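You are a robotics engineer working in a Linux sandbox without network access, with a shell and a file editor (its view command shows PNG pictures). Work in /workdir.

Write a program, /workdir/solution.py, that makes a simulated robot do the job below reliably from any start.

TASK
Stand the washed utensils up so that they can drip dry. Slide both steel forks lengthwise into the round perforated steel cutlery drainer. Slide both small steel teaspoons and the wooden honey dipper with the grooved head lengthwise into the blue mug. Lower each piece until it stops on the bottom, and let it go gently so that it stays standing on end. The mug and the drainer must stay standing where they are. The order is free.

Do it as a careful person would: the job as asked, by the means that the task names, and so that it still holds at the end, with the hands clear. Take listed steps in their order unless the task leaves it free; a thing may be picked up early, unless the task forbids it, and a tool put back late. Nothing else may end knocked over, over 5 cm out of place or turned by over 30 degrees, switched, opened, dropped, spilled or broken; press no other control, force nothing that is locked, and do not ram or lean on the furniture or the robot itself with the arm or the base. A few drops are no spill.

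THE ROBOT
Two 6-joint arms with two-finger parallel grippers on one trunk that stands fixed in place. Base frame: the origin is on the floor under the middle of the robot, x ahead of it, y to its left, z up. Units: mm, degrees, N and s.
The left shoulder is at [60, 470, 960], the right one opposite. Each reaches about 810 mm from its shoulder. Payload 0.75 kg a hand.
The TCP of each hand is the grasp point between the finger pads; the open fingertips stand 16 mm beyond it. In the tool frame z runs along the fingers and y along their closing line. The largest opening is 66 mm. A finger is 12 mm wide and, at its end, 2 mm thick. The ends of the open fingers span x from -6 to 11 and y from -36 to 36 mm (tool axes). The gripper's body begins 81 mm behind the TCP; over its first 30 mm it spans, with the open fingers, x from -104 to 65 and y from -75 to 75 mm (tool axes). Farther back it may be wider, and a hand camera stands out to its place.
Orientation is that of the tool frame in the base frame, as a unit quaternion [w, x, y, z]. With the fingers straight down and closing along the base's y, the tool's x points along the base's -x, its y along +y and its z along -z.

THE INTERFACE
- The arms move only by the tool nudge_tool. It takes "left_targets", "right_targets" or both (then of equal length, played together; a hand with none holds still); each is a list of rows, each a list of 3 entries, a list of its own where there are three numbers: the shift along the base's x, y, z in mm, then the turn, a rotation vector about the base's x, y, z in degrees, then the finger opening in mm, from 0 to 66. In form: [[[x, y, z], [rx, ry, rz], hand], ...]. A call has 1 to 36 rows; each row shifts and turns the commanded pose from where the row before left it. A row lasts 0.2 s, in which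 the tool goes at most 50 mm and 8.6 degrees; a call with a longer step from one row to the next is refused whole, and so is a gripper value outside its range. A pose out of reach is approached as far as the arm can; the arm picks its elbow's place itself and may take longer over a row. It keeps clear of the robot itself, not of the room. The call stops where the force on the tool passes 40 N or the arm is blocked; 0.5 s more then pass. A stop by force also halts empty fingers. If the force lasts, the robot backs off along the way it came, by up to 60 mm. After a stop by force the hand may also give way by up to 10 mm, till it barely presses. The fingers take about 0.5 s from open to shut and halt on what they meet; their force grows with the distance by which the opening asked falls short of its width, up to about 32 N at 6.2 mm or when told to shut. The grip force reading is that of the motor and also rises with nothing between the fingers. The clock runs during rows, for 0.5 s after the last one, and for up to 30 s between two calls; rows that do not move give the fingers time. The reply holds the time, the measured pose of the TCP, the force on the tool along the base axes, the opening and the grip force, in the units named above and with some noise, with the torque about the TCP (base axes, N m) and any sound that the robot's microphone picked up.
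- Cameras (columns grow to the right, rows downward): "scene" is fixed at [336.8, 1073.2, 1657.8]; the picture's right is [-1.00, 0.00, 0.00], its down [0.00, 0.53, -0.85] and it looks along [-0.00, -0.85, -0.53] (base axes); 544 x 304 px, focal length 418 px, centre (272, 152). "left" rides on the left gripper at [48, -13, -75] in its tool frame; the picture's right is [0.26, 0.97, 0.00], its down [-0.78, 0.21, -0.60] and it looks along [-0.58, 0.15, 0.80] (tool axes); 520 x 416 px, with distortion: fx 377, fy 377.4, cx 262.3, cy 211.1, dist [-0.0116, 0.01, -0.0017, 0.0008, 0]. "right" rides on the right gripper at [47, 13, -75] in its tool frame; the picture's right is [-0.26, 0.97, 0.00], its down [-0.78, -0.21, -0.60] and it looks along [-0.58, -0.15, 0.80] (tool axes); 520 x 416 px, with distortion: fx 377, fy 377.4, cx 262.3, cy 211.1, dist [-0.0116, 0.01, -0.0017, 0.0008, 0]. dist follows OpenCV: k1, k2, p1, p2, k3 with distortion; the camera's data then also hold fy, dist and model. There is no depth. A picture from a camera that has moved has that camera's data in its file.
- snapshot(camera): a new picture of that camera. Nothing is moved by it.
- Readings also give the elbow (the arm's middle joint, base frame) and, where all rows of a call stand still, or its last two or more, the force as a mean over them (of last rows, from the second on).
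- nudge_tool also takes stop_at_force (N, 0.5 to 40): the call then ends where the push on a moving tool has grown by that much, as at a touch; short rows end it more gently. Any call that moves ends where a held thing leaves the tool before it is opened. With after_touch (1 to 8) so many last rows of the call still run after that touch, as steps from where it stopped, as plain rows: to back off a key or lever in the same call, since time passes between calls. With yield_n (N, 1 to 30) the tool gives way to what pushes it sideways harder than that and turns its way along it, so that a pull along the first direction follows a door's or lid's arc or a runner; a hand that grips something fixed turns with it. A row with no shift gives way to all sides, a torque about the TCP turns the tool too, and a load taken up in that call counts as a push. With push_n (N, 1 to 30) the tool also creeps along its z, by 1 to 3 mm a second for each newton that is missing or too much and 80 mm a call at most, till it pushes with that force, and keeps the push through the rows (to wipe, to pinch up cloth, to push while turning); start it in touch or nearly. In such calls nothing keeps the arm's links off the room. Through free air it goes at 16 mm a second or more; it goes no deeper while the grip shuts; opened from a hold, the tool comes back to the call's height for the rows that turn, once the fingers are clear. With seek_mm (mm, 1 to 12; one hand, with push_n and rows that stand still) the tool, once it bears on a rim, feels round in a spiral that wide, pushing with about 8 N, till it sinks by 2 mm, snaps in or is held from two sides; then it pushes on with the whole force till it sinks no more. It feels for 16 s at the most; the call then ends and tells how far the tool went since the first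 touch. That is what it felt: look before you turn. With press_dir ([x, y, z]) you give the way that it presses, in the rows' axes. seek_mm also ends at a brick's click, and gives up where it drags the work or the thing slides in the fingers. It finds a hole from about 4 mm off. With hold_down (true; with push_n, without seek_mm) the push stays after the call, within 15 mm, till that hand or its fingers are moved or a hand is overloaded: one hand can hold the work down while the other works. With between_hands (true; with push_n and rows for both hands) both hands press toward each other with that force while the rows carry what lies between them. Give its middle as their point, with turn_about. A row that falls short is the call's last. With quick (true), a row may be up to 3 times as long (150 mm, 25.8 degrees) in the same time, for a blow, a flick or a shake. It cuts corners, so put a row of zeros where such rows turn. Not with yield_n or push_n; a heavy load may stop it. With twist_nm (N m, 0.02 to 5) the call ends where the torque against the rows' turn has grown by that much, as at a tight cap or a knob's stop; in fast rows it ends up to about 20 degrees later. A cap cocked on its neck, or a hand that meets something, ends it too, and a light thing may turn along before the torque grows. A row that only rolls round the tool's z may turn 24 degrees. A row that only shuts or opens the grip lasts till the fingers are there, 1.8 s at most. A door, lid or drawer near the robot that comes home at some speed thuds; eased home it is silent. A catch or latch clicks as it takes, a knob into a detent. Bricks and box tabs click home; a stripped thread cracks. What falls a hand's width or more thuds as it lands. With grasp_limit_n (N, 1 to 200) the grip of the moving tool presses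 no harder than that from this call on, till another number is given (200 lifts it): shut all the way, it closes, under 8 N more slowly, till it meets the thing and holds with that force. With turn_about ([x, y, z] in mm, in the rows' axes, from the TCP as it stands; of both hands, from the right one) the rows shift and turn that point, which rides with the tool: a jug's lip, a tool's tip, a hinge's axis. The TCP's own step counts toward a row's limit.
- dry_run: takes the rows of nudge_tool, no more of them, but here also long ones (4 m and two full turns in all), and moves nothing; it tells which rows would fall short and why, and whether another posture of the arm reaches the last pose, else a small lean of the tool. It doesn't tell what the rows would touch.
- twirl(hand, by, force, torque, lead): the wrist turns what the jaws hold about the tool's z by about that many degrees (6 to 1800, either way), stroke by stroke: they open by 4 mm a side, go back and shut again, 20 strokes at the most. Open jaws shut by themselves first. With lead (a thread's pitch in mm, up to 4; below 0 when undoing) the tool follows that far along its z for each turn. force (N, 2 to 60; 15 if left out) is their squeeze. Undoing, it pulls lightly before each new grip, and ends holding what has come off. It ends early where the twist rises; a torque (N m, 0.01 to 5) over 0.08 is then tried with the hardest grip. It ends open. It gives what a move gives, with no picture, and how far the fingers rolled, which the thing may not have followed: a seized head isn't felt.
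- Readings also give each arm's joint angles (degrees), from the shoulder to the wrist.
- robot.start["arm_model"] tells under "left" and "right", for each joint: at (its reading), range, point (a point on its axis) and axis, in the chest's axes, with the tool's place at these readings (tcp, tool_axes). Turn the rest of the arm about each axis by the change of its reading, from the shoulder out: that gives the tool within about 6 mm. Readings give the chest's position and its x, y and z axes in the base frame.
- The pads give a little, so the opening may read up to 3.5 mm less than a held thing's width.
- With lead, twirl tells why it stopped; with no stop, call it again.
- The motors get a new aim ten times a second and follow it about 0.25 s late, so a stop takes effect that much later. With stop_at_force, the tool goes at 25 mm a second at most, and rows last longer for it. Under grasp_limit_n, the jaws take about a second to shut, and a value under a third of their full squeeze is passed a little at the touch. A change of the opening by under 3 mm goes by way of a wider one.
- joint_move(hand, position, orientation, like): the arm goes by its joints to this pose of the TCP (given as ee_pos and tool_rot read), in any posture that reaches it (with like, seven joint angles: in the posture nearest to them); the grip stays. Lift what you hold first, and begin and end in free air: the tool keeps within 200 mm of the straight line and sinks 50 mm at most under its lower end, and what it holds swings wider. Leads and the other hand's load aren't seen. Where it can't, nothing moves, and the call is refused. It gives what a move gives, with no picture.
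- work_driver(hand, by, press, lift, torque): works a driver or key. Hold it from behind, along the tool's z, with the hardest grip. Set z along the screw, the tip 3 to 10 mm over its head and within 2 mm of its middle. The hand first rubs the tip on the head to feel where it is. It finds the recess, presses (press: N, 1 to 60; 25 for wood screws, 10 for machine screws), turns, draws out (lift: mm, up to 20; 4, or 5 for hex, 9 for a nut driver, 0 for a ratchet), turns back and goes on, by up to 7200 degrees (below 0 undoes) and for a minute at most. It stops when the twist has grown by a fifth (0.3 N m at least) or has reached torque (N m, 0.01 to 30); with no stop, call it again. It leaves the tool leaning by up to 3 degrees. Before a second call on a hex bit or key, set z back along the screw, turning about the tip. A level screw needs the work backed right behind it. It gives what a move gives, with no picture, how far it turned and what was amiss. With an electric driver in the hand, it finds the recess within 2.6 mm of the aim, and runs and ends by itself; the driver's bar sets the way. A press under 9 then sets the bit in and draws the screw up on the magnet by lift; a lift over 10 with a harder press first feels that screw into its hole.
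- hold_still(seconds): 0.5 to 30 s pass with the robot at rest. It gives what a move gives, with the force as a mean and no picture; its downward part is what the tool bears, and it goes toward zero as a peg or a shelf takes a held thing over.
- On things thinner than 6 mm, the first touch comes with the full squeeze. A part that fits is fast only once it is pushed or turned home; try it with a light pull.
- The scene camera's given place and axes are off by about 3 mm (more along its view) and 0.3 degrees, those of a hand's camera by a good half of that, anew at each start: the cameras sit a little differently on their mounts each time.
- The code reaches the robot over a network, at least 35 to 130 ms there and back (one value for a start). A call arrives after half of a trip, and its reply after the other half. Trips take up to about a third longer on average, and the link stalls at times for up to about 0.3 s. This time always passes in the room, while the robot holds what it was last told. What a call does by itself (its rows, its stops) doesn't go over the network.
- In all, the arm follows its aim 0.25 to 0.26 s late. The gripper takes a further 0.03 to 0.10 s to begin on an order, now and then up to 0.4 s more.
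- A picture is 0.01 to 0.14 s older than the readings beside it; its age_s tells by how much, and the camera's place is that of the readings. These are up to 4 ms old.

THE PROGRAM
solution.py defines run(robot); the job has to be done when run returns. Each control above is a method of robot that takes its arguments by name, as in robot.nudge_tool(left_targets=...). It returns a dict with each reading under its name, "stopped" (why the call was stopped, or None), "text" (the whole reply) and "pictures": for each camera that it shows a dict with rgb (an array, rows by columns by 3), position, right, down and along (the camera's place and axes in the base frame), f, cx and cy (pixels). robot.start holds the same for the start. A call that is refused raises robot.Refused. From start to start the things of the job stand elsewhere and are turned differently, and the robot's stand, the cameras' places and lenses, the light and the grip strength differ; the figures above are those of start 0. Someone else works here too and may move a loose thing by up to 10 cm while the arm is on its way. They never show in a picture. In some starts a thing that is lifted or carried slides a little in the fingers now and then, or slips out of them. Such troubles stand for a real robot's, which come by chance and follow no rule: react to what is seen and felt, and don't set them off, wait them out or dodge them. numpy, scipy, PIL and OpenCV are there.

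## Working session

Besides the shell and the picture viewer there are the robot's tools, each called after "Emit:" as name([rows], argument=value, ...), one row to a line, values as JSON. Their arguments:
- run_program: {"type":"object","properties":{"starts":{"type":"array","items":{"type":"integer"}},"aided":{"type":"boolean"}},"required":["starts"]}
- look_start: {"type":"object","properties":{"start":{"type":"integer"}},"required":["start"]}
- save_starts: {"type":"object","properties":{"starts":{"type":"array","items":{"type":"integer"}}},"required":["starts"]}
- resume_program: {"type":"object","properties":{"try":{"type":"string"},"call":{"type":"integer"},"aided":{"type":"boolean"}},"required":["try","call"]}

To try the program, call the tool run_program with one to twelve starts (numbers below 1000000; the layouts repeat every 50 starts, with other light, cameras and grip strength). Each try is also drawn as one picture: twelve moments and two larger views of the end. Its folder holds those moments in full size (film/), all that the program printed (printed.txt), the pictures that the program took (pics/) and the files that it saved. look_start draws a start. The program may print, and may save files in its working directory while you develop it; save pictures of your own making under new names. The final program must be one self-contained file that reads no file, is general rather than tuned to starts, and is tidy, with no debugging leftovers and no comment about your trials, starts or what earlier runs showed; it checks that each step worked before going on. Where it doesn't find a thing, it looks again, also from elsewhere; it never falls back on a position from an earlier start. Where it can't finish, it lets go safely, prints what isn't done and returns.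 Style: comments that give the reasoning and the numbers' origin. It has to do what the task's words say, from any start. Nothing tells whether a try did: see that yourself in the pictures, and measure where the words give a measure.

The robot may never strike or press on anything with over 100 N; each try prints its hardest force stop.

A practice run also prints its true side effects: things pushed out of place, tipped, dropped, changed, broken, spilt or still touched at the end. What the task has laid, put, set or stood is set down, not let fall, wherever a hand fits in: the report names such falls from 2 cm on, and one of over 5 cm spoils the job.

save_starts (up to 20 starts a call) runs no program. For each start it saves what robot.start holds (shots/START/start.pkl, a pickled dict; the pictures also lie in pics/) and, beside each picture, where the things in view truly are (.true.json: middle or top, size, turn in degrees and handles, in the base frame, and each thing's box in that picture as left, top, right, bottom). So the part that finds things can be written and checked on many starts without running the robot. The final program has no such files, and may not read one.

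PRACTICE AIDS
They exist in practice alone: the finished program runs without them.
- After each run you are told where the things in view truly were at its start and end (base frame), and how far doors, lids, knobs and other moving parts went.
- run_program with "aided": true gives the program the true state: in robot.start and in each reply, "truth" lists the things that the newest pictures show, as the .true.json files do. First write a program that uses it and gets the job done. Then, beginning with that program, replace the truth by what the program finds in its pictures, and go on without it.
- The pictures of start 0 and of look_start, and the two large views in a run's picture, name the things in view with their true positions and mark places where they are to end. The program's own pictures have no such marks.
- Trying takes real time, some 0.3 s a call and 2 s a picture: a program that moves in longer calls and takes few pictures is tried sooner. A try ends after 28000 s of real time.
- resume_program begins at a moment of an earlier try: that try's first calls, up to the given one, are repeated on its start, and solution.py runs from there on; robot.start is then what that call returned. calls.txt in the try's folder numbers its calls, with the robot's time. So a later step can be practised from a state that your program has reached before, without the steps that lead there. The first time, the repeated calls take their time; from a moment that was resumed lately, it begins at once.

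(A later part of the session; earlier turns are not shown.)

```bash
cd /workdir && cat src/40_arm.py src/50_room.py
```

```text
# ---------------------------------------------------------------- moving one arm

class Setback(Exception):
    """A step did not work out; the message says what was seen or felt."""


def hand_axes(heading, tilt=0.0, roll=0.0):
    """Fingers down with the camera looking toward heading, then tipped that way and rolled."""
    return turn("z", heading) @ turn("x", roll) @ turn("y", 180 - tilt)


class Arm:
    """One arm, moved in calibrated poses."""

    # How far each joint trails its command through friction, in degrees; measured by
    # coming to the same command from both sides.
    FRICTION = np.array([0.15, 0.95, 0.43, 0.18, 0.23, 0.2])
    WIDE = 66.0
    SHUT = 0.8  # empty fingers read 0, and a handle pinched across its thickness 1.7 mm

    def __init__(self, robot, side):
        self.robot, self.side, self.model = robot, side, Kinematics(side, robot.start)
        self.errors = np.zeros(12)  # see Calibration
        self.wood = 0.0  # the worktop's warmth in this camera
        self.opening = self.WIDE
        self.held = None  # the piece in the fingers, in tool axes
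        self.trail = []  # the poses by which it was raised from the worktop
        self.lead = np.zeros(6)  # the part of FRICTION that the command is now ahead by
        self.read(robot.start)
        self.aim = self.tool
        self.lens = View(robot.start["pictures"][side], self)  # tells what open fingers hide

    def read(self, reply):
        w, x, y, z = reply[self.side + "_tool_rot"]
        self.reading = Pose(reply[self.side + "_ee_pos"],
                            Rotation.from_quat([x, y, z, w]).as_matrix())
        self.gap = reply[self.side + "_finger_gap"]
        self.body = self.balls(self.tool, self.gap)

    @property
    def tool(self):
        return self.model.pose(self.model.joints(self.reading) + self.errors[:6])

    def line(self, start, goal, step=30.0):
        """Poses along a straight line, or None. The hand turns as it would if all joints moved
        evenly, which keeps the wrist from passing through its stops."""
        first, last = self.model.joints(start), self.model.joints(goal)
        if first is None or last is None:
            return None
        count = int(max(np.linalg.norm(goal.at - start.at) / step, np.abs(last - first).max() / 7))
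        return [Pose(start.at + (goal.at - start.at) * share,
                     self.model.pose(first + (last - first) * share).axes)
                for share in np.linspace(0, 1, count + 2)[1:]]

    def follow(self, poses, onward=False):
        """Moves through the poses. Rows count from where the hand is read to be, which takes out
        its sag; with onward they count from the last aim, so that a touch shows as a lag."""
        if poses is None:
            raise Setback(f"the {self.side} arm has no clear way to go")
        joints = self.model.joints(self.aim if onward else self.tool) - self.errors[:6]
        last, rows = self.model.pose(joints + self.lead), []
        for self.aim in poses:
            step = self.model.joints(self.aim) - self.errors[:6] - joints
            joints = joints + step
            self.lead = np.clip(self.lead + self.FRICTION * step / 0.1, -self.FRICTION, self.FRICTION)
            command = self.model.pose(joints + self.lead)
            shift, twist = command.at - last.at, to_rotvec(command.axes @ last.axes.T)
            parts = int(max(np.linalg.norm(shift) / 49, np.linalg.norm(twist) / 8.5)) + 1
            rows += [[(shift / parts).tolist(), (twist / parts).tolist(), self.opening]] * parts
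            last = command
        self.send(rows + self.still(1))

    def still(self, count):
        return [[[0, 0, 0], [0, 0, 0], self.opening]] * count

    def send(self, rows):
        for first in range(0, len(rows), 36):
            reply = self.robot.nudge_tool(**{self.side + "_targets": rows[first:first + 36]})
            self.read(reply)
            if reply["stopped"]:
                self.aim = self.tool
                raise Setback(f"the {self.side} arm was stopped: {reply['stopped']}")
            if self.held and self.gap < self.SHUT:
                raise Setback(f"the {self.held.shape.name} has slipped out of the fingers")

    def move(self, goal, step=30.0, onward=False):
        self.follow(self.line(self.aim if onward else self.tool, goal, step), onward)

    def set_fingers(self, opening):
        self.opening = float(opening)
        self.send(self.still(3))

    def look(self):
        return View(self.robot.snapshot(camera=self.side)["pictures"][self.side], self)

    def sink(self, goal, beyond):
        """Feels down from just over the goal, at most `beyond` mm past it, and gives the height
        over the goal at which the hand stopped. Joint friction drowns the force reading, so a
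        touch is told by the hand staying behind its 2.5 mm steps."""
        heights, lag = [self.tool.at[2] - goal.at[2]], 0.0
        while heights[-1] > -beyond and lag < 10:
            self.move(self.aim.shifted(-2.5 * UP), onward=True)
            heights.append(self.tool.at[2] - goal.at[2])
            lag += 2.5 + heights[-1] - heights[-2]
            if len(heights) > 2 and heights[-3] - heights[-1] < 1.2 and lag > 4:
                break
        note("sink", np.array(heights), self.tool.at - goal.at, lag)
        # Taking back the lag and some of the friction's play ends the pressing, but lifts nothing.
        self.send([[[0, 0, float(lag + 4)], [0, 0, 0], self.opening]])
        return heights[-1]

    def balls(self, pose, opening):
        """Spheres (x, y, z, radius) round the hand and forearm at a pose."""
        fingers = np.add([(1, -3, 10, 6), (0, -2, -6, 11), (-11, 7, -28, 11), (11, 7, -28, 11),
                          (-16, 12, -55, 15), (16, 12, -55, 15)], [0, opening / 2, 0, 0])
        half = np.vstack([fingers, (-9, 62, -93, 17), (9, 62, -93, 17), (0, 28, -95, 24)])  # rail
        hand = np.vstack([half, half * [1, -1, 1, 1],
                          (45, 0, -97, 27), (-45, 0, -108, 30), (-85, 0, -106, 28),  # camera mounts
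                          (0, 0, -145, 42), (0, 0, -200, 42)])  # motor and wrist
        wrist = pose.out([0, 0, -self.model.HAND])
        q = self.model.joints(pose)
        toward_elbow = -(turn("z", self.model.sign * q[0]) @ turn("y", q[1] + q[2]))[:, 2]
        forearm = wrist + np.outer([60, 120, 180, 240, 300], toward_elbow)
        return np.column_stack([np.vstack([pose.out(hand[:, :3]), forearm]),
                                np.append(hand[:, 3], np.full(5, 38))])


# ---------------------------------------------------------------- planning

class Room:
    """What stands on the worktop, and hand poses and routes that keep clear of it."""

    RACK_TOP = COUNTER + 400  # the rack with plates standing in its upper tier

    def __init__(self, arms, vessels, plan):
        self.arms, self.vessels = arms, vessels
        self.from_rack = plan.distances(plan.rack())
        self.off_worktop = plan.distances(plan.morph(plan.bare, cv2.MORPH_CLOSE, 150))

    def clearance(self, arm, pose, opening, loaded=True):
        """Least distance of the arm and its load from anything; only the fingers and the load,
        whose spheres are the small ones, may touch the worktop."""
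        balls = arm.balls(pose, opening)
        if loaded and arm.held:
            balls = np.vstack([balls, arm.held.moved(pose).balls()[::3]])
        at, radius = balls[:, :3], balls[:, 3]
        gaps = [np.maximum(self.from_rack(at), at[:, 2] - self.RACK_TOP) - radius,
                (at[:, 2] - COUNTER - radius)[radius > 16]]
        gaps += [vessel.distance(at) - radius for vessel in self.vessels]
        for other in self.arms:
            if other is not arm:
                gaps.append((cdist(at, other.body[:, :3]) - other.body[:, 3]).min(axis=1) - radius - 25)
        return min(gap.min() for gap in gaps)

    def route(self, arm, goal):
        """The cheapest of some detours, up and back toward the robot, that is clear; or None."""
        start, opening = arm.tool, arm.opening if arm.held is None else arm.gap
        direct = arm.line(start, goal)
        if direct is None:
            return None
        need = min(12.0, *(self.clearance(arm, end, opening) - 3 for end in (start, goal)))
        room = min(4.0, *(arm.model.room(end) - 1 for end in (start, goal)))
        # Half way, the fingers point away from the shoulder: there the wrist can change sides.
        outward = bearing((start.at + goal.at) / 2 - arm.model.shoulder)
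        turns = (start.axes, direct[len(direct) // 2].axes, hand_axes(outward + 180, -57), goal.axes)
        paths = [direct]
        for rise, back, pair in itertools.product(
                (-60, 0, 60, 130), (0, 70, 150), itertools.combinations_with_replacement(turns, 2)):
            height = max(start.at[2], goal.at[2]) + rise
            stops = [start] + [Pose([end.at[0] - back, end.at[1], max(height, end.at[2])], axes)
                               for end, axes in zip((start, goal), pair)] + [goal]
            if min(map(arm.model.room, stops)) > room:
                paths.append(sum(map(arm.line, stops, stops[1:]), []))
        best, least = None, math.inf
        for path in sorted(paths, key=len):
            cost, last = 0.0, arm.model.joints(start)
            for pose in path:
                q = arm.model.joints(pose)
                if arm.model.room(pose) < room or np.abs(q - last).max() > 25:
                    break
                clearance, last = self.clearance(arm, pose, opening), q
                cost += 1 + (max(0, 30 - clearance) / 10) ** 2
                if arm.held is not None:
                    # A piece that slips out must land where it can be picked up again.
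                    load = arm.held.moved(pose)
                    clearance = min(clearance, load.spine[:, 2].min() - COUNTER - 12)
                    cost += np.clip(self.off_worktop(load.middle) + 70, 0, 150) / 20
                    cost += 80 * max(0, -pose.axes[2, 2] - 0.55)  # see raising
                if clearance < need or cost >= least:
                    break
            else:
                best, least = path, cost
        return best

    def grasp(self, arm, piece, grips, taken, limit=math.inf):
        """The hand at one of those places along a piece; None if none costs less than limit.

        Upright fingers bear along the handle and hold it rigidly; tipped ones pinch it at a
        corner, so the hand leans only as far as its body needs to clear its neighbours."""
        best, least = None, limit
        for x, tilt, roll in itertools.product(grips, (0, -5, 5, -10), range(-24, 25, 4)):
            cost = ((tilt / 4) ** 2 + (roll / (16 - 8 * piece.shape.flatness)) ** 2
                    + abs(x - grips[0]) / 10)
            way = [piece.hand(x, tilt, roll).shifted(height * UP) for height in (0, HOVER)]
            if cost >= least or min(map(arm.model.room, way)) < 5:
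                continue
            clearance = min(self.clearance(arm, step, PICK_OPENING) for step in way)
            closing = way[0].out(np.linspace([0, -16, FINGERTIP], [0, 16, FINGERTIP], 5))
            cost += (max(0, 16 - clearance) / 3) ** 2 + max(0, 12 - cdist(closing, taken).min())
            if clearance > 4 and cost < least:
                best, least, told = way[0], cost, (x, tilt, roll, clearance, cost)
        note("grasp", piece.shape.name, *(told if best else ["none"]))
        return best

    def spot(self, arm, taken):
        """The shortest shift that brings the held piece to open worktop."""
        piece = arm.held.moved(arm.tool)
        best, least = np.zeros(3), math.inf
        for shift in disc(140, 15):
            hand = piece.hand(piece.shape.grips[0]).shifted(shift)
            way = [arm.tool.shifted(share * shift + height * UP)
                   for share, height in ((0.3, 30), (0.6, 30), (1, 0))]
            if min(map(arm.model.room, way + [hand])) < 6:
                continue
            cost = (np.linalg.norm(shift) / 40
                    + (max(0, 30 - cdist(piece.spine + shift, taken).min()) / 6) ** 2
                    + max(0, self.off_worktop(piece.spine + shift).max() + 10) / 5
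                    + (max(0, 22 - self.clearance(arm, hand, PICK_OPENING, loaded=False)) / 4) ** 2)
            if cost < least and min(self.clearance(arm, pose, PICK_OPENING) for pose in way) > 4:
                best, least = shift, cost
        note("spot", best, least)
        return best

    def raising(self, arm):
        """A path that raises the held piece like a ladder, its head just over the worktop.

        Held level, a fork's weight is enough to swing it down in a weak pinch. That torque goes
        with how steeply the fingers point down, so the head leaves only when they no longer do."""
        start, held = arm.tool, arm.held
        lying = held.moved(start)
        along = level(bearing(lying.pose.axes[:, 0]))
        floor = (lying.balls() @ [0, 0, 1, -1]).min()
        need = min(12.0, self.clearance(arm, start, arm.gap) - 1)
        best, least = arm.line(start, start.shifted(50 * UP), 12), math.inf
        for rise, roll, drag in itertools.product((30, 45, 62), range(-54, 55, 18), (0, 1)):
            path = []
            for share in np.linspace(0, 1, 15)[1:]:
                axes = (from_rotvec(share * rise * np.cross(UP, along))
                        @ from_rotvec(share * roll * along) @ start.axes)
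                piece = held.moved(Pose(start.at, axes))
                shift = (1 - drag) * (lying.spine[-1] - piece.spine[-1])
                shift[2] = floor + 2 + 4 * share - (piece.balls() @ [0, 0, 1, -1]).min()
                path.append(Pose(start.at + shift, axes))
            path += [path[-1].shifted(height * UP) for height in (12, 26, 40)]
            room = min(map(arm.model.room, path))
            if room < min(6.0, arm.model.room(start) - 1):
                continue
            clearance = min(self.clearance(arm, pose, arm.gap) for pose in path)
            cost = (10 * max(0.45, -axes[2, 2]) + abs(roll) / 100 + max(0, 30 - clearance) / 20
                    + max(0, 25 - room) / 20 + max(0, self.off_worktop(path[-1].at) + 50) / 100)
            if clearance > need and cost < least:
                best, least, told = path, cost, (rise, roll, drag, clearance, room)
        note("raising", *(told if least < math.inf else ["none"]))
        return best

    def hidden(self, arm, camera, points):
        """The share of the points that a camera misses for its fingers, the rack or the other arm."""
        rays = np.linspace(camera.at, points, 20)
        seen = arm.lens.sample(arm.lens.free, arm.lens.pixels(points[None], camera))[0]
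        seen *= self.from_rack(rays).min(axis=0) > 0
        for other in self.arms:
            if other is not arm:
                gaps = cdist(rays.reshape(-1, 3), other.body[:, :3]) - other.body[:, 3]
                seen *= gaps.reshape(*rays.shape[:2], -1).min(axis=(0, 2)) > 0
        return 1 - seen.mean()

    def outlooks(self, arm, points, distances, fault):
        """Hand poses from which the camera has the points well in view, the best first.

        fault(offset) tells how badly a camera at that offset from their middle would do."""
        here, eye, middle, poses = arm.model.joints(arm.tool), arm.lens.eye(), points.mean(axis=0), []
        spots = np.array([(0, 0, 1), (0, -0.2, 1), (-0.2, -0.1, 1), (0.2, -0.1, 1)])  # in the picture
        for turns in itertools.product(range(0, 360, 15), range(-20, -111, -15), (0, -25, 25)):
            axes = hand_axes(*turns)
            for distance, spot in itertools.product(distances, spots):
                pose = Pose(middle - axes @ eye.out(distance * spot), axes)
                cost = fault(pose.out(eye.at) - middle) + distance / 150
                if cost < 12 and arm.model.room(pose) > 8:
                    cost += (12 * self.hidden(arm, pose @ eye, points)
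                             + np.linalg.norm(arm.model.joints(pose) - here) / 150)
                    poses.append((cost, pose))
        return (pose for cost, pose in sorted(poses, key=lambda entry: entry[0])
                if cost < 18 and self.clearance(arm, pose, arm.WIDE) > 25)

    def stance(self, arm, vessel, swings, blocked):
        """The hand pose that has the held piece as it is to stand; or None.

        The head is on the bottom and the handle just short of the rim, if possible flat against
        it, so the piece neither falls nor rolls when let go. The straight way down to there is
        clear of the wall and of the pieces already standing. A piece that swings in the pinch
        can be made to lean only sideways. The head keeps away from the blocked places."""
        held, here, stances = arm.held, arm.model.joints(arm.tool), []
        tip, balls = held.spine[-1], held.balls()
        in_hand = frame(unit(held.spine[0] - tip), -held.pose.axes[:, 2])
        others = np.vstack([piece.balls() for piece in vessel.contents] + [[500, 0, 0, 0]])
        blocked = np.reshape(blocked, (-1, 3))[:, :2]
        for heading, aside, lean in itertools.product(
                range(-132, 133, 12), (90, 270) if swings else range(0, 360, 30), (9, 12, 15, 19, 23, 28)):
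            toward = heading + aside
            axes = from_rotvec(lean * level(toward + 90)) @ frame(UP, level(heading)) @ in_hand.T
            central = Pose(vessel.rim - vessel.depth * UP - axes @ tip, axes)
            if arm.model.room(central) < 0:
                continue
            body = central.out(balls[:, :3]) - vessel.rim
            run = body[np.abs(body[:, 2]).argmin()] @ level(toward)
            # Coming down, each part passes everything that is above its final place.
            over = np.maximum(body[:, None, 2] - others[:, 2], 0)
            for askew in (0, -8, 8, -16, 16):
                foot = (vessel.inside - 3) * level(toward + askew) - run * level(toward)
                flat = body[:, :2] + foot[:2]
                wall = vessel.inside - np.linalg.norm(flat, axis=1) - balls[:, 3]
                wall = wall[body[:, 2] < 30 - vessel.depth].min()
                apart = (np.hypot(cdist(flat, others[:, :2]), over) - others[:, 3] - balls[:, 3:]).min()
                # A foot half a head's width from the middle leaves room for the next one, and the
                # piece then leans too much to be jolted over.
                cost = ((max(0, 8 - wall) / 2) ** 2 + (max(0, 8 - apart) / 4) ** 2
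                        + (askew / 14) ** 2 + ((foot @ level(toward) - 14) / 12) ** 2
                        + 2 * held.shape.flatness * abs(level(aside)[1])
                        + np.maximum(0, 12 - np.linalg.norm(blocked - foot[:2], axis=1)).sum())
                stances.append((cost, central.shifted(foot), (heading, aside, askew, lean, foot, wall, apart)))
        best, least = None, math.inf
        for cost, pose, told in sorted(stances, key=lambda stance: stance[0]):
            if cost >= least:
                break
            way = [pose.shifted(height * UP) for height in (0, 30, 60, vessel.depth + ENTRY)]
            way.append(pose.shifted(-40 * pose.axes[:, 2] + 15 * UP))
            room = min(map(arm.model.room, way))
            if room < 6 or self.clearance(arm, pose, RELEASE_OPENING, loaded=False) < 5:
                continue
            clearance = min(self.clearance(arm, step, RELEASE_OPENING, loaded=False) for step in way)
            cost += ((max(0, 14 - clearance) / 5) ** 2 + (max(0, 20 - room) / 12) ** 2
                     + np.linalg.norm(arm.model.joints(pose) - here) / 100)
            if clearance > 5 and cost < least:
                best, least, said = pose, cost, told + (clearance, room)
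        note("stance", *(said if best else ["none"]))
        return best
```

```bash
cd /workdir && cat src/60_job.py; cat dev/hook.py build.sh
```

```text
# ---------------------------------------------------------------- the job

# A sweep of each camera over its half of the worktop, 200 mm or more above it and short of the
# rack. The wrist turns widely so that all joint offsets show. Rows: x, y, z, heading, tilt, roll.
SURVEY = {
    "right": [(290, -250, 1130, 0, -12, 0), (300, -310, 1120, 50, -8, 0),
              (330, -330, 1100, 90, -12, 0), (350, -260, 1150, -45, -15, 0),
              (370, -250, 1180, -90, -25, 8), (480, -320, 1180, -120, -40, 5),
              (520, -290, 1230, -130, -55, 5), (410, -240, 1210, -115, -60, 10),
              (320, -110, 1200, -105, -50, 15)],
    "left": [(270, 230, 1130, 0, -12, 0), (270, 260, 1120, -50, -10, 0),
             (300, 280, 1100, -90, -15, 0), (290, 220, 1150, 45, -15, 0),
             (300, 220, 1180, 90, -25, -18), (300, 150, 1180, 105, -40, -18),
             (300, 50, 1200, 105, -50, -15), (300, 60, 1220, 100, -45, -35),
             (300, 0, 1220, 100, -60, -20)]}
PARKED = {"right": (300, -400, 1170, -100, -30, 0), "left": (300, 350, 1170, 100, -30, 0)}
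# A sweep that has to be repeated is shifted, up or back, for other glints and hidden spots.
SWEEP_SHIFTS = ((0, 0, 0), (-30, -40, 20), (-30, 40, 30))


def listed(row):
    return Pose(row[:3], hand_axes(*row[3:]))


class Job:
    ATTEMPTS = 14  # five pieces, and nine more tries for those that were moved or slipped
    SEEN = 0.2  # score from which a piece counts as seen standing; clutter stays under it

    def __init__(self, robot):
        self.right, self.left = self.arms = [Arm(robot, "right"), Arm(robot, "left")]
        self.drainer = Vessel("drainer", 57, 135, 132, ["fork", "fork"])
        self.mug = Vessel("mug", 38, 95, 90, ["teaspoon", "teaspoon", "honey dipper"])
        self.vessels = [self.drainer, self.mug]
        self.room = None
        self.lying = {}  # per arm, the pieces that its camera found
        self.tried = []  # pieces at the places where a hand went for them

    # -- getting about

    def other(self, arm):
        return self.left if arm is self.right else self.right

    def travel(self, arm, goal):
        arm.follow(self.room.route(arm, goal))

    def park(self, arm):
        parked = listed(PARKED[arm.side])
        if np.linalg.norm(arm.tool.at - parked.at) > 40:
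            self.travel(arm, parked)

    # -- looking

    def sweep(self, arm, shift):
        views = []
        arm.opening = arm.WIDE
        for row in SURVEY[arm.side]:
            pose = listed(row).shifted(shift)
            if self.room is None:
                path = arm.line(arm.tool, pose)
            else:
                path = self.room.clearance(arm, pose, arm.WIDE) > 10 and self.room.route(arm, pose)
            if path:
                arm.follow(path)
                views.append(arm.look())
        return views

    def survey(self):
        """Calibrates both arms, and finds the vessels, the rack and the pieces."""
        calibration, views = Calibration(self.arms), {arm: [] for arm in self.arms}
        self.left.move(Pose([250, 350, 1150], hand_axes(0)))  # out of the right hand's way
        for shift in SWEEP_SHIFTS:
            for arm in self.arms:
                for view in self.sweep(arm, shift):
                    views[arm].append(view)
                    calibration.add(view)
                arm.move(listed(PARKED[arm.side]))
                arm.wood = wood_warmth(views[arm])
            agreement = calibration.solve()
            note("calibration", agreement, self.right.errors, self.left.errors)
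            # The rack hides the drainer from the left camera.
            rims = self.drainer.find(views[self.right]), self.mug.find(calibration.views)
            if agreement > 0.25 and all(rim is not None for rim in rims):
                break
        else:
            raise Setback("the mug and the drainer were not both found")
        self.drainer.rim, self.mug.rim = rims
        self.mug.find_handle(calibration.views)
        self.room = Room(self.arms, self.vessels, Plan(calibration.views, self.vessels))
        self.lying = {arm: Plan(views[arm], self.vessels).pieces() for arm in self.arms}

    def search(self, arm, shift):
        self.park(self.other(arm))
        views = self.sweep(arm, shift)
        self.lying[arm] = Plan(views, self.vessels).pieces() if views else []
        note("found", [(piece.shape.name, round(piece.score, 2), piece.middle) for piece in self.lying[arm]])

    def views_of(self, arm, points, distances, fault, count):
        """Up to so many views of the points, from directions as far apart as is handy."""
        directions = []
        arm.opening = arm.WIDE

        def fault_or_same(offset):
            return fault(offset) + sum(8 * math.exp(-3 * np.linalg.norm(unit(offset) - direction))
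                                       for direction in directions)

        for _ in range(count):
            outlooks = itertools.islice(self.room.outlooks(arm, points, distances, fault_or_same), 8)
            path = next(filter(None, (self.room.route(arm, pose) for pose in outlooks)), None)
            if path:
                arm.follow(path)
                view = arm.look()
                directions.append(unit(view.camera().at - points.mean(axis=0)))
                note("looked", arm.side, view.camera().at - points.mean(axis=0), self.room.hidden(arm, view.camera(), points))
                yield view

    def inspect(self, arm, vessel):
        """Looks into a vessel from three places, for its rim and for how the pieces stand."""
        self.park(self.other(arm))
        points = vessel.rim + np.vstack([vessel.ring[::6], 1.4 * vessel.ring[::6] + 50 * UP])
        views = list(self.views_of(arm, points, 2 * vessel.radius + np.array([90, 130]),
                                   lambda offset: 12 * np.linalg.norm(unit(offset)[:2]), 3))
        rim = vessel.find(views)
        if rim is None:
            raise Setback(f"the {vessel.name} is not to be seen from above")
        vessel.rim, vessel.seen_by = rim, arm
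        vessel.find_contents(views)
        if vessel is self.mug:
            vessel.find_handle(views)
        note("inspected", vessel.name, vessel.rim, vessel.handle, [(piece.shape.name, round(piece.score, 2), piece.middle) for piece in vessel.contents])

    def watch(self, arm, vessel):
        """Measures how the piece hangs and where the rim is under it. Shut fingers blind the
        hand's own camera, so the other hand looks. The piece is moved a little between two
        pictures from each place, which tells it from the tiles and the rack behind it."""
        watcher, start = self.other(arm), arm.tool
        stops = [arm.aim.shifted(10 * UP - 20 * level(bearing(start.axes[:, 2]))), arm.aim]
        points = np.vstack([start.out(arm.held.spine[10::5]), vessel.rim + vessel.ring[::12]])

        def fault(offset):  # a swing shows along the closing line, and the rim from above
            sight = unit(offset)
            return 4 * (1 - abs(sight @ start.axes[:, 1])) + ((sight[2] - 0.4) / 0.2) ** 2

        views, changes = [], []
        for before, stop in zip(self.views_of(watcher, points, (260, 330, 420), fault, 2), stops):
            motion = start @ arm.tool.inverse()
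            arm.move(stop, step=8)
            after = watcher.look()
            views += [before, after]
            changes += [before.against(after, motion),
                        after.against(before, start @ arm.tool.inverse())]
        self.park(watcher)
        rim = vessel.find(views)
        if rim is None:
            raise Setback(f"the {vessel.name} is not to be seen under the {arm.held.shape.name}")
        # The arms' frames differ by up to 15 mm. The rim shows by how much, unless it was moved.
        offset = rim - vessel.rim
        if np.linalg.norm(offset[:2]) > 20:
            offset[:2] = 0
        held, aside = fit_hanging(changes, arm.held, start.shifted(offset))
        note("watched", len(views), offset, aside, held.score, held.spine[-1] - arm.held.spine[-1])
        if held.score < 0.08:
            raise Setback(f"the {held.shape.name} is not to be seen in the fingers")
        arm.held, vessel.rim = held, rim - offset - aside

    # -- handling

    def pick(self, arm, piece, grasp):
        """Comes down on a lying piece, correcting by two close looks, and grips it."""
        shape = piece.shape
        arm.opening = PICK_OPENING
        self.travel(arm, grasp.shifted(HOVER * UP))
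        for height in (22, 11):
            seen = fit_lying([arm.look()], shape, piece.pose.out([shape.length / 2, 0, 0]),
                             bearing(piece.pose.axes[:, 0]), lift=0.0)
            note("refit", seen.score, seen.pose.at - piece.pose.at)
            if seen.score < 0.24:  # a piece scores over 0.3, bare wood about 0.1
                raise Setback(f"the {shape.name} is no longer where it was seen")
            piece, grasp = seen, seen.pose @ piece.pose.inverse() @ grasp
            arm.move(grasp.shifted(height * UP), step=10)
        arm.sink(grasp, 20)
        arm.set_fingers(0)
        held = piece.moved(grasp.inverse())
        width = 2 * shape.section(shape.stations[np.abs(held.spine[:, 0]).argmin()])[0]
        note("gap", arm.gap, width)
        if not arm.SHUT < arm.gap < width + 4:
            raise Setback(f"the fingers shut to {arm.gap:.0f} mm on a handle of {width:.0f} mm")
        arm.held, arm.trail = held, [arm.tool]

    def lay(self, arm, pose):
        """Sets the held piece down flat, with the hand at that pose, and gives it as it lies."""
        arm.move(pose.shifted(11 * UP), step=6)
        arm.sink(pose, 10)
        piece, arm.held = arm.held.moved(pose), None
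        arm.set_fingers(PICK_OPENING)
        arm.move(pose.shifted(HOVER * UP), step=12)
        return piece

    def take(self, arm, piece):
        """Grips a piece by its handle's end and raises it. If that end is hemmed in, the piece
        is first gripped farther along and laid where there is room."""
        shape = piece.shape
        taken = np.vstack([other.balls()[:, :3] for other in self.lying[arm]
                           if other.score > 0.26] + [np.zeros(3)])
        grasp = self.room.grasp(arm, piece, shape.grips, taken, limit=3.0)
        if grasp is None:
            middle = self.room.grasp(arm, piece, shape.length * np.array([0.5, 0.58, 0.4, 0.3]), taken)
            if middle:
                self.pick(arm, piece, middle)
                start, shift = arm.tool, self.room.spot(arm, taken)
                for pose in (start, start.shifted(shift)):
                    arm.move(pose.shifted(30 * UP), step=10)
                piece = self.lay(arm, start.shifted(shift))
            grasp = self.room.grasp(arm, piece, shape.grips, taken)
        if grasp is None:
            raise Setback(f"there is no room for the {arm.side} hand at the {shape.name}")
        self.pick(arm, piece, grasp)
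        arm.trail += self.room.raising(arm)
        arm.follow(arm.trail[1:])

    def poise(self, arm, vessel, swings, blocked):
        """Brings the held piece over the place where it is to stand; gives the hand's pose there."""
        stance = self.room.stance(arm, vessel, swings, blocked)
        if stance is None:
            raise Setback(f"there is no room for the {arm.side} hand at the {vessel.name}")
        self.travel(arm, stance.shifted((vessel.depth + ENTRY) * UP))
        return stance

    def lower(self, arm, vessel, stance):
        """Lowers the held piece; tells whether it got to the bottom. The steps are shortest where
        the head passes the rim, since each one takes out what the last was off by."""
        for height in [*vessel.depth + np.array([40, 22, 8, -4, -20]), 45, 25, 12]:
            arm.move(stance.shifted(height * UP), step=6)
            note("down", height, arm.tool.out(arm.held.spine[-1]) - arm.aim.out(arm.held.spine[-1]))
            if height < vessel.depth + 20 and arm.tool.at[2] - arm.aim.at[2] > 7:
                return False
        # The bottom is known within 5 mm. A weak pinch gives way before the touch is felt, so the
        # hand goes no more than 8 mm past it.
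        return arm.sink(stance, 8) < 7

    def place(self, arm, vessel):
        swings, blocked = False, []
        for _ in range(5):
            self.poise(arm, vessel, swings, blocked)
            held, rim = arm.held, vessel.rim
            self.watch(arm, vessel)
            swung = arm.held.pose.axes[:, 0] @ held.pose.axes[:, 0] < math.cos(math.radians(10))
            swings = swings or swung
            if swung or np.linalg.norm(vessel.rim - rim) > 20:
                continue
            stance = self.poise(arm, vessel, swings, blocked)
            if self.lower(arm, vessel, stance):
                break
            note("BLOCKED")
            blocked.append(stance.out(arm.held.spine[-1]) - vessel.rim)
            arm.move(stance.shifted((vessel.depth + ENTRY) * UP), step=10)
        else:
            raise Setback(f"the {arm.held.shape.name} did not get to the {vessel.name}'s bottom")
        vessel.contents.append(arm.held.moved(arm.tool.shifted(-vessel.rim)))
        arm.held = None
        for opening in (arm.gap + 4, RELEASE_OPENING):  # it settles while the fingers still guide it
            arm.set_fingers(opening)
        arm.move(arm.tool.shifted(-40 * arm.tool.axes[:, 2] + 15 * UP), step=8)

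    def withdraw(self, arm):
        """Straight up: out of a vessel, or off a piece on the worktop."""
        rise = COUNTER + 190 - arm.held.moved(arm.tool).spine[-1, 2] if arm.held else 0
        rise = max(rise, COUNTER + FINGERTIP + HOVER - arm.tool.at[2])
        steps = (arm.tool.shifted(height * UP) for height in np.arange(0, max(1, rise), 10))
        arm.follow(list(itertools.takewhile(lambda pose: arm.model.room(pose) > 0, steps)))

    def recover(self, arm, vessel):
        """Empties the hand safely after a setback, and looks where things now are."""
        vessel.seen_by, lost = None, None
        if arm.held and arm.gap >= arm.SHUT:
            self.withdraw(arm)
            self.travel(arm, arm.trail[-1].shifted(10 * UP))
            arm.follow([pose.shifted(10 * UP) for pose in reversed(arm.trail)])
            self.lay(arm, arm.trail[0])
        else:
            lost, arm.held = arm.held and arm.held.moved(arm.tool.shifted(-vessel.rim)), None
            arm.set_fingers(max(arm.gap, RELEASE_OPENING))
            self.withdraw(arm)
        if lost and np.linalg.norm(lost.spine[-1, :2]) < vessel.radius + 30:  # it may have gone in
            vessel.contents.append(lost)
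            self.inspect(arm, vessel)
            self.strike_off(lost.shape.name)
        self.search(arm, SWEEP_SHIFTS[0])

    # -- keeping count

    def missing(self, least=-math.inf):
        """What is not in its vessel, counting only the pieces with at least that score."""
        return [(name, vessel) for vessel in self.vessels for name in (
            Counter(vessel.wanted) - Counter(piece.shape.name for piece in vessel.contents
                                             if piece.score >= least)).elements()]

    def strike_off(self, name):
        """No longer counts a piece of that name that was not seen standing, if there is one."""
        for vessel in self.vessels:
            unseen = [piece for piece in vessel.contents
                      if piece.shape.name == name and piece.score < self.SEEN]
            if unseen:
                vessel.contents.remove(min(unseen, key=lambda piece: piece.score))

    def choose(self):
        """The next arm, piece and vessel, or None. The forks go first, which makes room round the
        dipper; a place that was tried before waits, and is given up after three tries."""
        choices = []
        for order, (name, vessel) in enumerate(self.missing()):
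            for arm in [self.right] if vessel is self.drainer else self.arms:
                for piece in self.lying[arm]:
                    tries = sum(map(piece.overlaps, self.tried))
                    if piece.shape.name == name and piece.score > 0.24 and tries < 3:
                        reach = np.linalg.norm(piece.middle - arm.model.shoulder)
                        choices.append((10 * tries + order - piece.score + reach / 1000,
                                        (arm, piece, vessel)))
        return min(choices, key=lambda choice: choice[0], default=(0, None))[1]

    def next_step(self):
        """Like choose, but searches the worktop again if there is nothing to choose from. A piece
        that was not plainly seen standing is searched for too, once, in case it fell out."""
        for shift in SWEEP_SHIFTS:
            if self.choose() or not self.missing(self.SEEN):
                break
            for arm in self.arms:
                self.search(arm, shift)
            for name in {piece.shape.name for arm in self.arms for piece in self.lying[arm]
                         if piece.score > 0.33}:
                self.strike_off(name)
            if not self.missing():
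                break
        return self.choose()

    def work(self):
        self.survey()
        for arm, piece, vessel in itertools.islice(iter(self.next_step, None), self.ATTEMPTS):
            self.tried.append(piece)
            self.lying = {side: [other for other in pieces if not piece.overlaps(other)]
                          for side, pieces in self.lying.items()}
            note("=====", piece.shape.name, arm.side, piece.middle, piece.score)
            try:
                self.park(self.other(arm))
                if vessel.seen_by is not arm:
                    self.inspect(arm, vessel)
                self.take(arm, piece)
                self.place(arm, vessel)
                self.inspect(arm, vessel)
            except Setback as setback:
                note("SETBACK", setback, arm.gap)
                print(f"Setback: {setback}.")
                persist(self.recover, arm, vessel)
        for arm in self.arms:
            persist(self.park, arm)


def persist(step, *arguments):
    """Gives a step three tries; the last setback is passed on."""
    for _ in range(2):
        try:
            return step(*arguments)
        except Setback as setback:
            print(f"Setback: {setback}.")
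    return step(*arguments)


def run(robot):
    job = Job(robot)
    try:
        job.work()
    except Setback as setback:
        print(f"Giving up: {setback}.")
    for name, vessel in job.missing():
        print(f"Not done: a {name} is not standing in the {vessel.name}.")
    if not job.missing():
        print("All five pieces were stood up.")


# ---- dev hook
import pickle as _pk, traceback as _tb
np.set_printoptions(precision=1,suppress=True,linewidth=200)
_LOG=[]
_NF=open('notes.txt','w')
def note(*a): print(f'[{len(_LOG)-1}]',*[round(float(x),2) if isinstance(x,(float,np.floating)) else x for x in a],file=_NF,flush=True)
def _slim(d):
    d=dict(d);d['pictures']={k:{**p,'rgb':cv2.imencode('.png',np.ascontiguousarray(p['rgb']))[1]} for k,p in d.get('pictures',{}).items()};return d
class _Rec:
    def __init__(s,r): s._r=r;s.start=r.start;s.Refused=r.Refused;_LOG.append(('start',{},_slim(r.start)))
    def __getattr__(s,n):
        def f(**k):
            d=getattr(s._r,n)(**k);_LOG.append((n,k,_slim(d)));return d
        return f
_run=run
def run(robot):
    try: _run(_Rec(robot))
    finally: _pk.dump(_LOG,open('log.pkl','wb'))
#!/bin/sh
# build.sh [extra dev file]  -> dev solution.py with logging hook
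cd /workdir && cat src/*.py $1 dev/hook.py > solution.py && python3 -c "import ast;ast.parse(open('solution.py').read())"
```

```bash
cd /workdir && cat dev/n.sh dev/ev.py dev/q3.py dev/rp.py dev/off.py dev/replay.py dev/st.py; ls runs
```

```text
#!/bin/sh
# n.sh RUN:START [regex to keep]  -> condensed notes
grep -E "${2:-=====|SETBACK|BLOCKED|watched|stance|grasp|spot|gap|calib}" /workdir/runs/$(echo $1 | sed 's/:/_start/')/notes.txt | sed -e 's/  */ /g; s/np.float64//g; s/array//g; s/\[ /[/g; s/ \]/]/g; s/; the commanded.*one//' | cut -c1-${3:-130}
"events seen in the truth of aided runs: things that move, and in-hand changes"
from rp import *
N=('fork','teaspoon','small spoon','honey dipper','mug','cutlery drainer')
for r in sorted(glob.glob('/workdir/runs/'+sys.argv[1].replace(':','_start')+'*' * (':' not in sys.argv[1]))):
    r=r[14:];A,V=rebuild(r);L=pickle.load(open(rundir(r)+'/log.pkl','rb'));print(r);K={};rel=None
    for i,(n,k,d) in enumerate(L):
        if n!='snapshot':
            for a in A.values(): a.read(d);a.T=a.model.pose(a.model.joints(a.reading)+a.errors[:6])
            t=d['t']
            if d.get('stopped'): print('  ',i,t,d['stopped'][:130])
            if d.get('sound'): print('  ',i,'SOUND',d['sound'])
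        H=[a for a in A.values() if a.gap<11.5]
        if not H: rel=None
        U=[u for u in d.get('truth') or [] if 'centre' in u];held=None
        if H:
            C=[(np.linalg.norm(H[0].T.into(u['centre'])-[-65,0,10]),j) for j,u in enumerate(U) if u['name'] in N[:4]]
            if C and min(C)[0]<45: held=U[min(C)[1]]
        for u in U:
            c=np.array(u['centre']);kn=K.setdefault(u['name'],[]);dist=min([np.linalg.norm(c-x) for x in kn]+[999])
            if u is held:
                p=H[0].T.into(c)
                if rel is not None and np.linalg.norm(p-rel[0])>2 and np.linalg.norm(c-H[0].T.at-rel[1])>2 and (np.linalg.norm(H[0].T.axes-rel[2])<.2 or np.linalg.norm(p-rel[0])>14): print('  ',i,t,'in hand',u['name'],rel[0],'->',p,'gap',H[0].gap)
                rel=p,c-H[0].T.at,H[0].T.axes
            elif dist>3.5:
                if len(kn)>=(2 if u['name']=='fork' else 1) and u['name']!='drinking glass' and (len(sys.argv)>2 or u['name'] not in N[:4] or c[2]<950): print('  ',i,t,'MOVED',u['name'],round(dist),c,u.get('yaw'),u.get('tilt'),'hands',[round(np.linalg.norm(a.reading.at-c)) for a in A.values()])
                kn.append(c)
"per-call pose + truth of named things: q3.py RUN from to name"
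from rp import *
r=sys.argv[1];L=pickle.load(open(rundir(r)+'/log.pkl','rb'));A,V=rebuild(r);a=A['right'];T=None
for i in range(1,int(sys.argv[3])):
    n,k,d=L[i]
    if n!='snapshot':
        for b in A.values(): b.read(d)
        a=A['left' if 'left_targets' in k else 'right']
    if i<int(sys.argv[2]): continue
    h=min(A.values(),key=lambda b:b.gap);T=h.model.pose(h.model.joints(h.reading)+h.errors[:6])
    U=[t for t in d.get('truth') or [] if 'centre' in t and t['name'] in sys.argv[4:] and np.linalg.norm(T.at-t['centre'])<130]
    print(i,n[:4],k.get('camera',a.side)[0],T.at,'z',(T.axes[:,2]*100).round(),'gap',h.gap,*[(t['name'][:5],[int(x) for x in t['centre']],int(t['yaw']),t['tilt'],T.into(t['centre']).round().tolist()) for t in U],d.get('stopped') or '')
"logs of dev builds: L=log('010_start0'); arms,views=rebuild(run) gives {index:View} with the run's calibration"
from off import *
import off,re,os
def rundir(r): return sorted(glob.glob(f'/workdir/runs/{r}'.replace(':','_start')))[-1]
def log(r):
    L=pickle.load(open(rundir(r)+'/log.pkl','rb'))
    for n,k,d in L:
        for p in d['pictures'].values(): p['rgb']=cv2.imdecode(p['rgb'],1)
    return L
def rebuild(r):
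    L=log(r);A={h:FakeArm(h) for h in('right','left')};V={}
    for i,(n,k,d) in enumerate(L):
        if n=='snapshot':
            if k['camera'] in A: v=V[i]=View(d['pictures'][k['camera']],A[k['camera']]);v.truth=d.get('truth');v.i=i
        else:
            for a in A.values(): a.read(d)
    S=list(V.values())[:sum(map(len,SURVEY.values()))];f=rundir(r)+'/err.pkl'
    if not os.path.exists(f):
        C=Calibration(list(A.values()))
        for v in S: C.add(v)
        C.solve();pickle.dump({h:A[h].errors for h in A},open(f,'wb'))
    for h,e in pickle.load(open(f,'rb')).items(): A[h].errors=e;A[h].wood=wood_warmth([v for v in S if v.arm is A[h]])
    return A,V
def draw(v,im,P,c=(0,255,0),closed=True): cv2.polylines(im,[np.int32(np.clip(v.pixels(P),-9e3,9e3)*8)],closed,c,1,cv2.LINE_AA,3)
def drawp(v,im,p,c=(0,255,0)): draw(v,im,p.shape.outline(p.pose.at[None],p.pose.axes[None],v.camera().at)[0],c)
def bgr(v): return v.rgb[...,::-1].copy()
if __name__=='__main__':
    L=log(sys.argv[1]);I=[]
    for a in sys.argv[4:]:
        a=[int(x) for x in a.split('-')];I+=[i for i in range(a[0],min(len(L),a[-1]+1)) if L[i][0]=='snapshot']
    sheet([list(L[i][2]['pictures'].values())[0]['rgb'][...,::-1] for i in I],'/workdir/v/a.png',int(sys.argv[2]),float(sys.argv[3]),I)
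"offline helpers: load src/*.py into this namespace and rebuild Views from logs"
import glob,pickle,sys,time
sys.path.insert(0,'/workdir/dev')
from sheet import sheet
for _f in sorted(glob.glob('/workdir/src/*.py')): exec(compile(open(_f).read(),_f,'exec'))
np.set_printoptions(precision=1,suppress=True,linewidth=220)
START=pickle.load(open('/workdir/shots/0/start.pkl','rb'))
class FakeArm:
    def __init__(s,side): s.side=side;s.model=Kinematics(side,START);s.errors=np.zeros(12)
    def read(s,d):
        s.reading=Pose(d[s.side+'_ee_pos'],Rotation.from_quat(d[s.side+'_tool_rot'],scalar_first=True).as_matrix());s.gap=d[s.side+'_finger_gap']
def load(run):
    A={h:FakeArm(h) for h in('right','left')};V=[]
    for d in pickle.load(open(f'/workdir/runs/{run}/log.pkl','rb')):
        for h in A:
            if h in d.get('pictures',{}):
                A[h].read(d['last']);v=View(d['pictures'][h],A[h]);v.truth=d.get('truth');v.tag=d.get('tag');V.append(v)
    return A,V
def truth(V):
    T={}
    for v in V:
        for t in v.truth:
            if 'centre' in t and t not in T.setdefault(t['name'],[]): T[t['name']].append(t)
    return T
S9=[2,3,4,8,9,11,13,15,22,25]
def loadc(s):
    A,V=load(f'009_start{s}');E=pickle.load(open(f'/workdir/runs/009_start{s}/err.pkl','rb'))
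    for h in A: A[h].errors=E[h]
    return A,V
_lc=loadc
def loadc(s):
    A,V=_lc(s)
    for h in A: A[h].wood=wood_warmth([v for v in V if v.arm is A[h]])
    return A,V
def note(*a): print(*a)
"replays a run's own solution.py on its log; dumps states at watch/inspect/pick -> runs/X/states.pkl"
import sys,os,pickle,glob,cv2,numpy as np
os.environ['OMP_NUM_THREADS']='1'
def replay(d):
    L=pickle.load(open(d+'/log.pkl','rb'))
    for n,k,r in L:
        for p in r['pictures'].values(): p['rgb']=cv2.imdecode(p['rgb'],1)
    class R:
        start=L[0][2];i=0;Refused=ValueError
        def __getattr__(s,n):
            def f(**k):
                R.i+=1;assert L[R.i][0]==n,(R.i,n);return L[R.i][2]
            return f
    G={};exec(open(d+'/solution.py').read().split('# ---- dev hook')[0],G);G['note']=lambda*a:0
    S=[];J=G['Job'];P=lambda p:(p.at,p.axes);nm=lambda s:[k for k in('FORK','DEEP_SPOON','FLAT_SPOON','DIPPER') if G[k] is s][0]
    PP=lambda p:p and (nm(p.shape),*P(p.pose))
    def wrap(name):
        f=getattr(J,name)
        def g(self,arm,x,*a):
            i=R.i;e=dict(kind=name,side=arm.side,tool=P(arm.tool),held=PP(arm.held))
            if name=='pick': e['piece']=PP(x)
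            r=f(self,arm,x,*a)
            if name!='pick': e.update(vessel=x.name,rim=x.rim,contents=[PP(p) for p in x.contents])
            else: e.update(held=PP(arm.held),tool=P(arm.tool))
            e['views']=[j for j in range(i+1,R.i+1) if L[j][0]=='snapshot'];S.append(e);return r
        setattr(J,name,g)
    for n in('watch','inspect','pick'): wrap(n)
    G['run'](R());pickle.dump(S,open(d+'/states.pkl','wb'))
for a in sys.argv[1:]: replay('/workdir/runs/'+a.replace(':','_start'))
from rp import *
import off
def PC(p): return p and Piece(getattr(off,p[0]),Pose(p[1],p[2]))
def ves(e):
    v=Vessel("drainer",57,135,132,[]) if e['vessel']=='drainer' else Vessel("mug",38,95,88,[])
    v.rim=e['rim'];v.contents=[PC(p) for p in e['contents']];return v
def states(runs,kind):
    for r in runs:
        A,V=rebuild(r)
        for e in pickle.load(open(rundir(r)+'/states.pkl','rb')):
            if e['kind']==kind:
                e['run']=r;e['V']=[V[i] for i in e['views']];e['all']=V;e['tool']=Pose(*e['tool']);e['held']=PC(e['held']);yield e
R15=['015:5','015:6','015:7','015:10']
def crop(v,im,P,w,h):
    c=v.pixels(P[None])[0];return cv2.getRectSubPix(im,(w,h),(float(np.clip(c[0],w/2,520-w/2)),float(np.clip(c[1],h/2,416-h/2))))
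002_start1
005_start0
006_start0
006_start100
006_start50
007_start0
008_start100
009_start11
009_start13
009_start15
009_start2
009_start22
009_start25
009_start3
009_start4
009_start8
009_start9
010_start0
011_start0
011_start1
012_start0
012_start1
012_start2
012_start3
013_start10
013_start5
013_start6
013_start7
014_start2
015_start10
015_start5
015_start6
015_start7
016_start12
016_start14
016_start16
016_start6
```

```bash
cd /workdir && cat dev/fake.py dev/fs.py dev/sag.py dev/anch.py dev/lay.py
```

```text
"planner check without the simulator: python3 dev/fake.py FROM TO [verbose]"
import os;os.chdir('/workdir');os.environ['OMP_NUM_THREADS']=os.environ['OPENBLAS_NUM_THREADS']='1'
from off import *
import off,types
from lay import things
NOTES=[];off.note=lambda*a:NOTES.append(a)
SH={'fork':FORK,'teaspoon':DEEP_SPOON,'small spoon':FLAT_SPOON,'honey dipper':DIPPER}
class A(Arm):
    tool=None
    def __init__(s,side): 
        s.tool=listed(PARKED[side]);Arm.__init__(s,types.SimpleNamespace(start=START),side);s.steep=0
    def follow(s,poses,onward=False):
        if poses is None: raise Setback('no way, line %s'%[sys._getframe(k).f_code.co_name for k in(1,2)])
        if s.held is not None and sys._getframe(1).f_code.co_name=='travel': NOTES.append(('steep',max(-p.axes[2,2] for p in poses),len(poses)))
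        s.aim=s.tool=poses[-1];s.gap=max(s.opening,8);s.body=s.balls(s.tool,s.gap)
    def send(s,rows): s.gap=max(s.opening,8)
    def look(s,*a): c=s.tool@s.lens.eye();return types.SimpleNamespace(camera=lambda:c,against=lambda*a:0)
    def sink(s,goal,*a): s.follow([goal]);return 0.
def build(n):
    T=[t for t in things(n) if 'centre' in t];g=lambda k:[t for t in T if t['name']==k]
    sh=np.array(g('small spoon')[0]['centre'])-[409,284,902];off.Arm=lambda r,side:A(side);J=Job(None)
    m=g('mug')[0];J.mug.rim=np.array([*m['centre'][:2],995])-18.5*level(m['yaw']);J.mug.handle=m['yaw']
    J.drainer.rim=np.array([*(g('cutlery drainer')[0]['centre'] if g('cutlery drainer') else sh+[610,-129,0])[:2],1035.])
    P=Plan.__new__(Plan);x,y=np.mgrid[150:750:2.,-540:420:2.];P.points=np.dstack([x,y,x*0+906]);u=P.points-sh
    o=(u-[651,94,0])@turn('z',10);P.rack=lambda:np.maximum.accumulate((abs(o[...,0])<180)&(abs(o[...,1])<126),0);P.bare=(u[...,0]>295)&(u[...,1]>-315)&(u[...,1]<365)
    J.room=Room(J.arms,J.vessels,P);ps=[]
    for t in T:
        if t['name'] in SH:
            s=SH[t['name']];yaw=t['yaw']+{'small spoon':90,'honey dipper':-90}.get(t['name'],0)
            ps.append(Piece(s,Pose(np.array([*t['centre'][:2],900])-s.length/2*level(yaw),turn('z',yaw)),.5))
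    J.lying={a:list(ps) for a in J.arms};J.lying[J.left]=J.lying[J.right];J.survey=lambda:0;J.search=lambda*a:0;off.fit_hanging=lambda v,h,t:(h,np.zeros(3))
    for v in J.vessels: v.find=lambda a,v=v:v.rim.copy() if a else None;v.find_contents=v.find_handle=lambda a:0
    off.fit_lying=lambda v,s,m,y,lift:Piece(s,Pose(m-s.length/2*level(y),turn('z',y)),.5)
    return J
def f(x): return '%.2g'%x if isinstance(x,float) and abs(x)<10 else '%d'%x if isinstance(x,float) else str(np.int32(x)).replace('\n','') if isinstance(x,(np.ndarray,list)) else str(x)
if __name__=='__main__':
    off.print=lambda*a:0;ALL={}
    for n in range(int(sys.argv[1]),int(sys.argv[2])):
        NOTES.clear();t=time.time();J=build(n)
        try: J.work()
        except Setback as e: NOTES.append(('SETBACK',e))
        ALL[n]=list(NOTES)
        for a in NOTES:
            if len(sys.argv)>3 and a[0] in('=====','stance','raising','looked','steep','grasp') or a[0]=='SETBACK' or a[0]=='spot' or 'none' in map(str,a) and a[0]!='grasp': print(n,*map(f,a))
        if len(sys.argv)>3: print('time',time.time()-t)
    pickle.dump(ALL,open(f'/tmp/fake{sys.argv[1]}.pkl','wb'))
import pickle,glob,numpy as np,collections
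np.set_printoptions(precision=2,suppress=True,linewidth=200)
A={}
for f in('/tmp/fake0.pkl','/tmp/fake25.pkl'): A.update(pickle.load(open(f,'rb')))
S=collections.defaultdict(list)
for n,N in A.items():
    k=0;prev=[0];first=None
    for a in N:
        if a[0]=='=====': k+=1
        if a[0]=='grasp' and len(a)>3: S[k+1,'groll'].append(abs(a[4]));S[k+1,'gtilt'].append(a[3]);S[k+1,'gclear'].append(a[5])
        if a[0]=='raising' and len(a)>2: S[k,'raise'].append(np.cos(np.radians(a[1]))*np.cos(np.radians(a[2])))
        if a[0]=='stance' and len(a)>2:
            for nm,j in(('heading',1),('aside',2),('lean',4),('wall',6),('apart',7),('clear',8),('room',9)): S[k,nm].append(a[j])
        if a[0]=='steep': S[k,'steep'].append(a[1])
        if a[0]=='looked' and prev[0]=='steep': first=a;S[k,'hid'].append(a[3])
        elif a[0]=='looked' and prev is first: S[k,'hid'].append(a[3]);S[k,'base'].append(np.degrees(np.arccos(a[2]@first[2]/np.linalg.norm(a[2])/np.linalg.norm(first[2]))).round())
        prev=a
for k in range(6): print(k,*[f"{nm}{np.percentile(v,[0,10,50,100])}".replace('  ',' ').replace('  ',' ') for (j,nm),v in S.items() if j==k])
import glob
from sfm import *
np.set_printoptions(precision=2)
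A=[];Y=[];PP=[]
for f in sorted(glob.glob('../runs/00[89]*/hist.pkl')):
  for h,qc,qm,lag in pickle.load(open(f,'rb')):
    p,R=fk(h,qm+lag);pc,Rc_=fk(h,qc);e=Rot.from_matrix(R@Rc_.T).as_rotvec(degrees=True)
    A.append(np.c_[np.cross(R[:,2],[0,0,-1]),np.cross(R[:,0],[0,0,-1])]);Y.append(e);PP.append(p-pc)
    if '008' in f: print(qm.round(),(p-pc).round(1),e.round(1))
A=np.vstack(A);Y=np.concatenate(Y);x=np.linalg.lstsq(A,Y)[0];print(x,Y.std(),(Y-A@x).reshape(-1,3).std(0),np.mean(PP,0),np.std(PP,0))
from sfm import *
V,X,M=pickle.load(open('m.pkl','rb'));d,sd,(C,R),P,cnt=pickle.load(open('ba.pkl','rb'))
def proj(i,Q):
    p=V[i]['p'];q=(Q-C[i])@R[i];return cv2.projectPoints(q.reshape(-1,3),np.zeros(3),np.zeros(3),K(p),p['dist'])[0].reshape(Q.shape[:-1]+(2,))
if __name__=='__main__':
    from sheet import sheet
    ims=[];ids=[0,4,6,27,33,41]
    for i in ids:
        im=cv2.resize(V[i]['p']['rgb'][...,::-1],None,fx=1.25,fy=1.25)
        th=np.linspace(0,2*np.pi,60);ring=np.c_[np.cos(th),np.sin(th),0*th]
        for l in [ring*57+[610,-129,1035],ring*39+[334,21,995],np.array([[345,-132.5,902],[345,-327.5,921]]),np.array([[469,-99,904.],[469,-257,914]])]:
            cv2.polylines(im,[np.int32(proj(i,l)*1.25)],False,(0,255,0),1)
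        ims.append(im)
    sheet(ims,'/workdir/v/a.png',3,1,ids)
import json,pickle,sys,glob
def things(s):
    out=[];seen=set()
    for c in ['scene','right','left']:
        for t in json.load(open(f'shots/{s}/pics/000_{c}.true.json'))['things']:
            k=(t['name'],str(t.get('centre',t.get('top'))))
            if k not in seen: seen.add(k);out.append(t)
    return out
if __name__=='__main__':
  for s in range(40):
    l=f'{s:2d} '
    for t in things(s):
        if 'centre' in t and t['name'] in('fork','teaspoon','small spoon','honey dipper','mug','cutlery drainer','black plate','bamboo dish rack'):
            l+=f"{t['name'][:4]}{[int(v) for v in t['centre']]}y{int(t['yaw'])} ".replace(', ',',')
    print(l)
  import collections
  print(collections.Counter((t['name'],str(t.get('size')),t.get('tilt')) for s in range(40) for t in things(s)))
```

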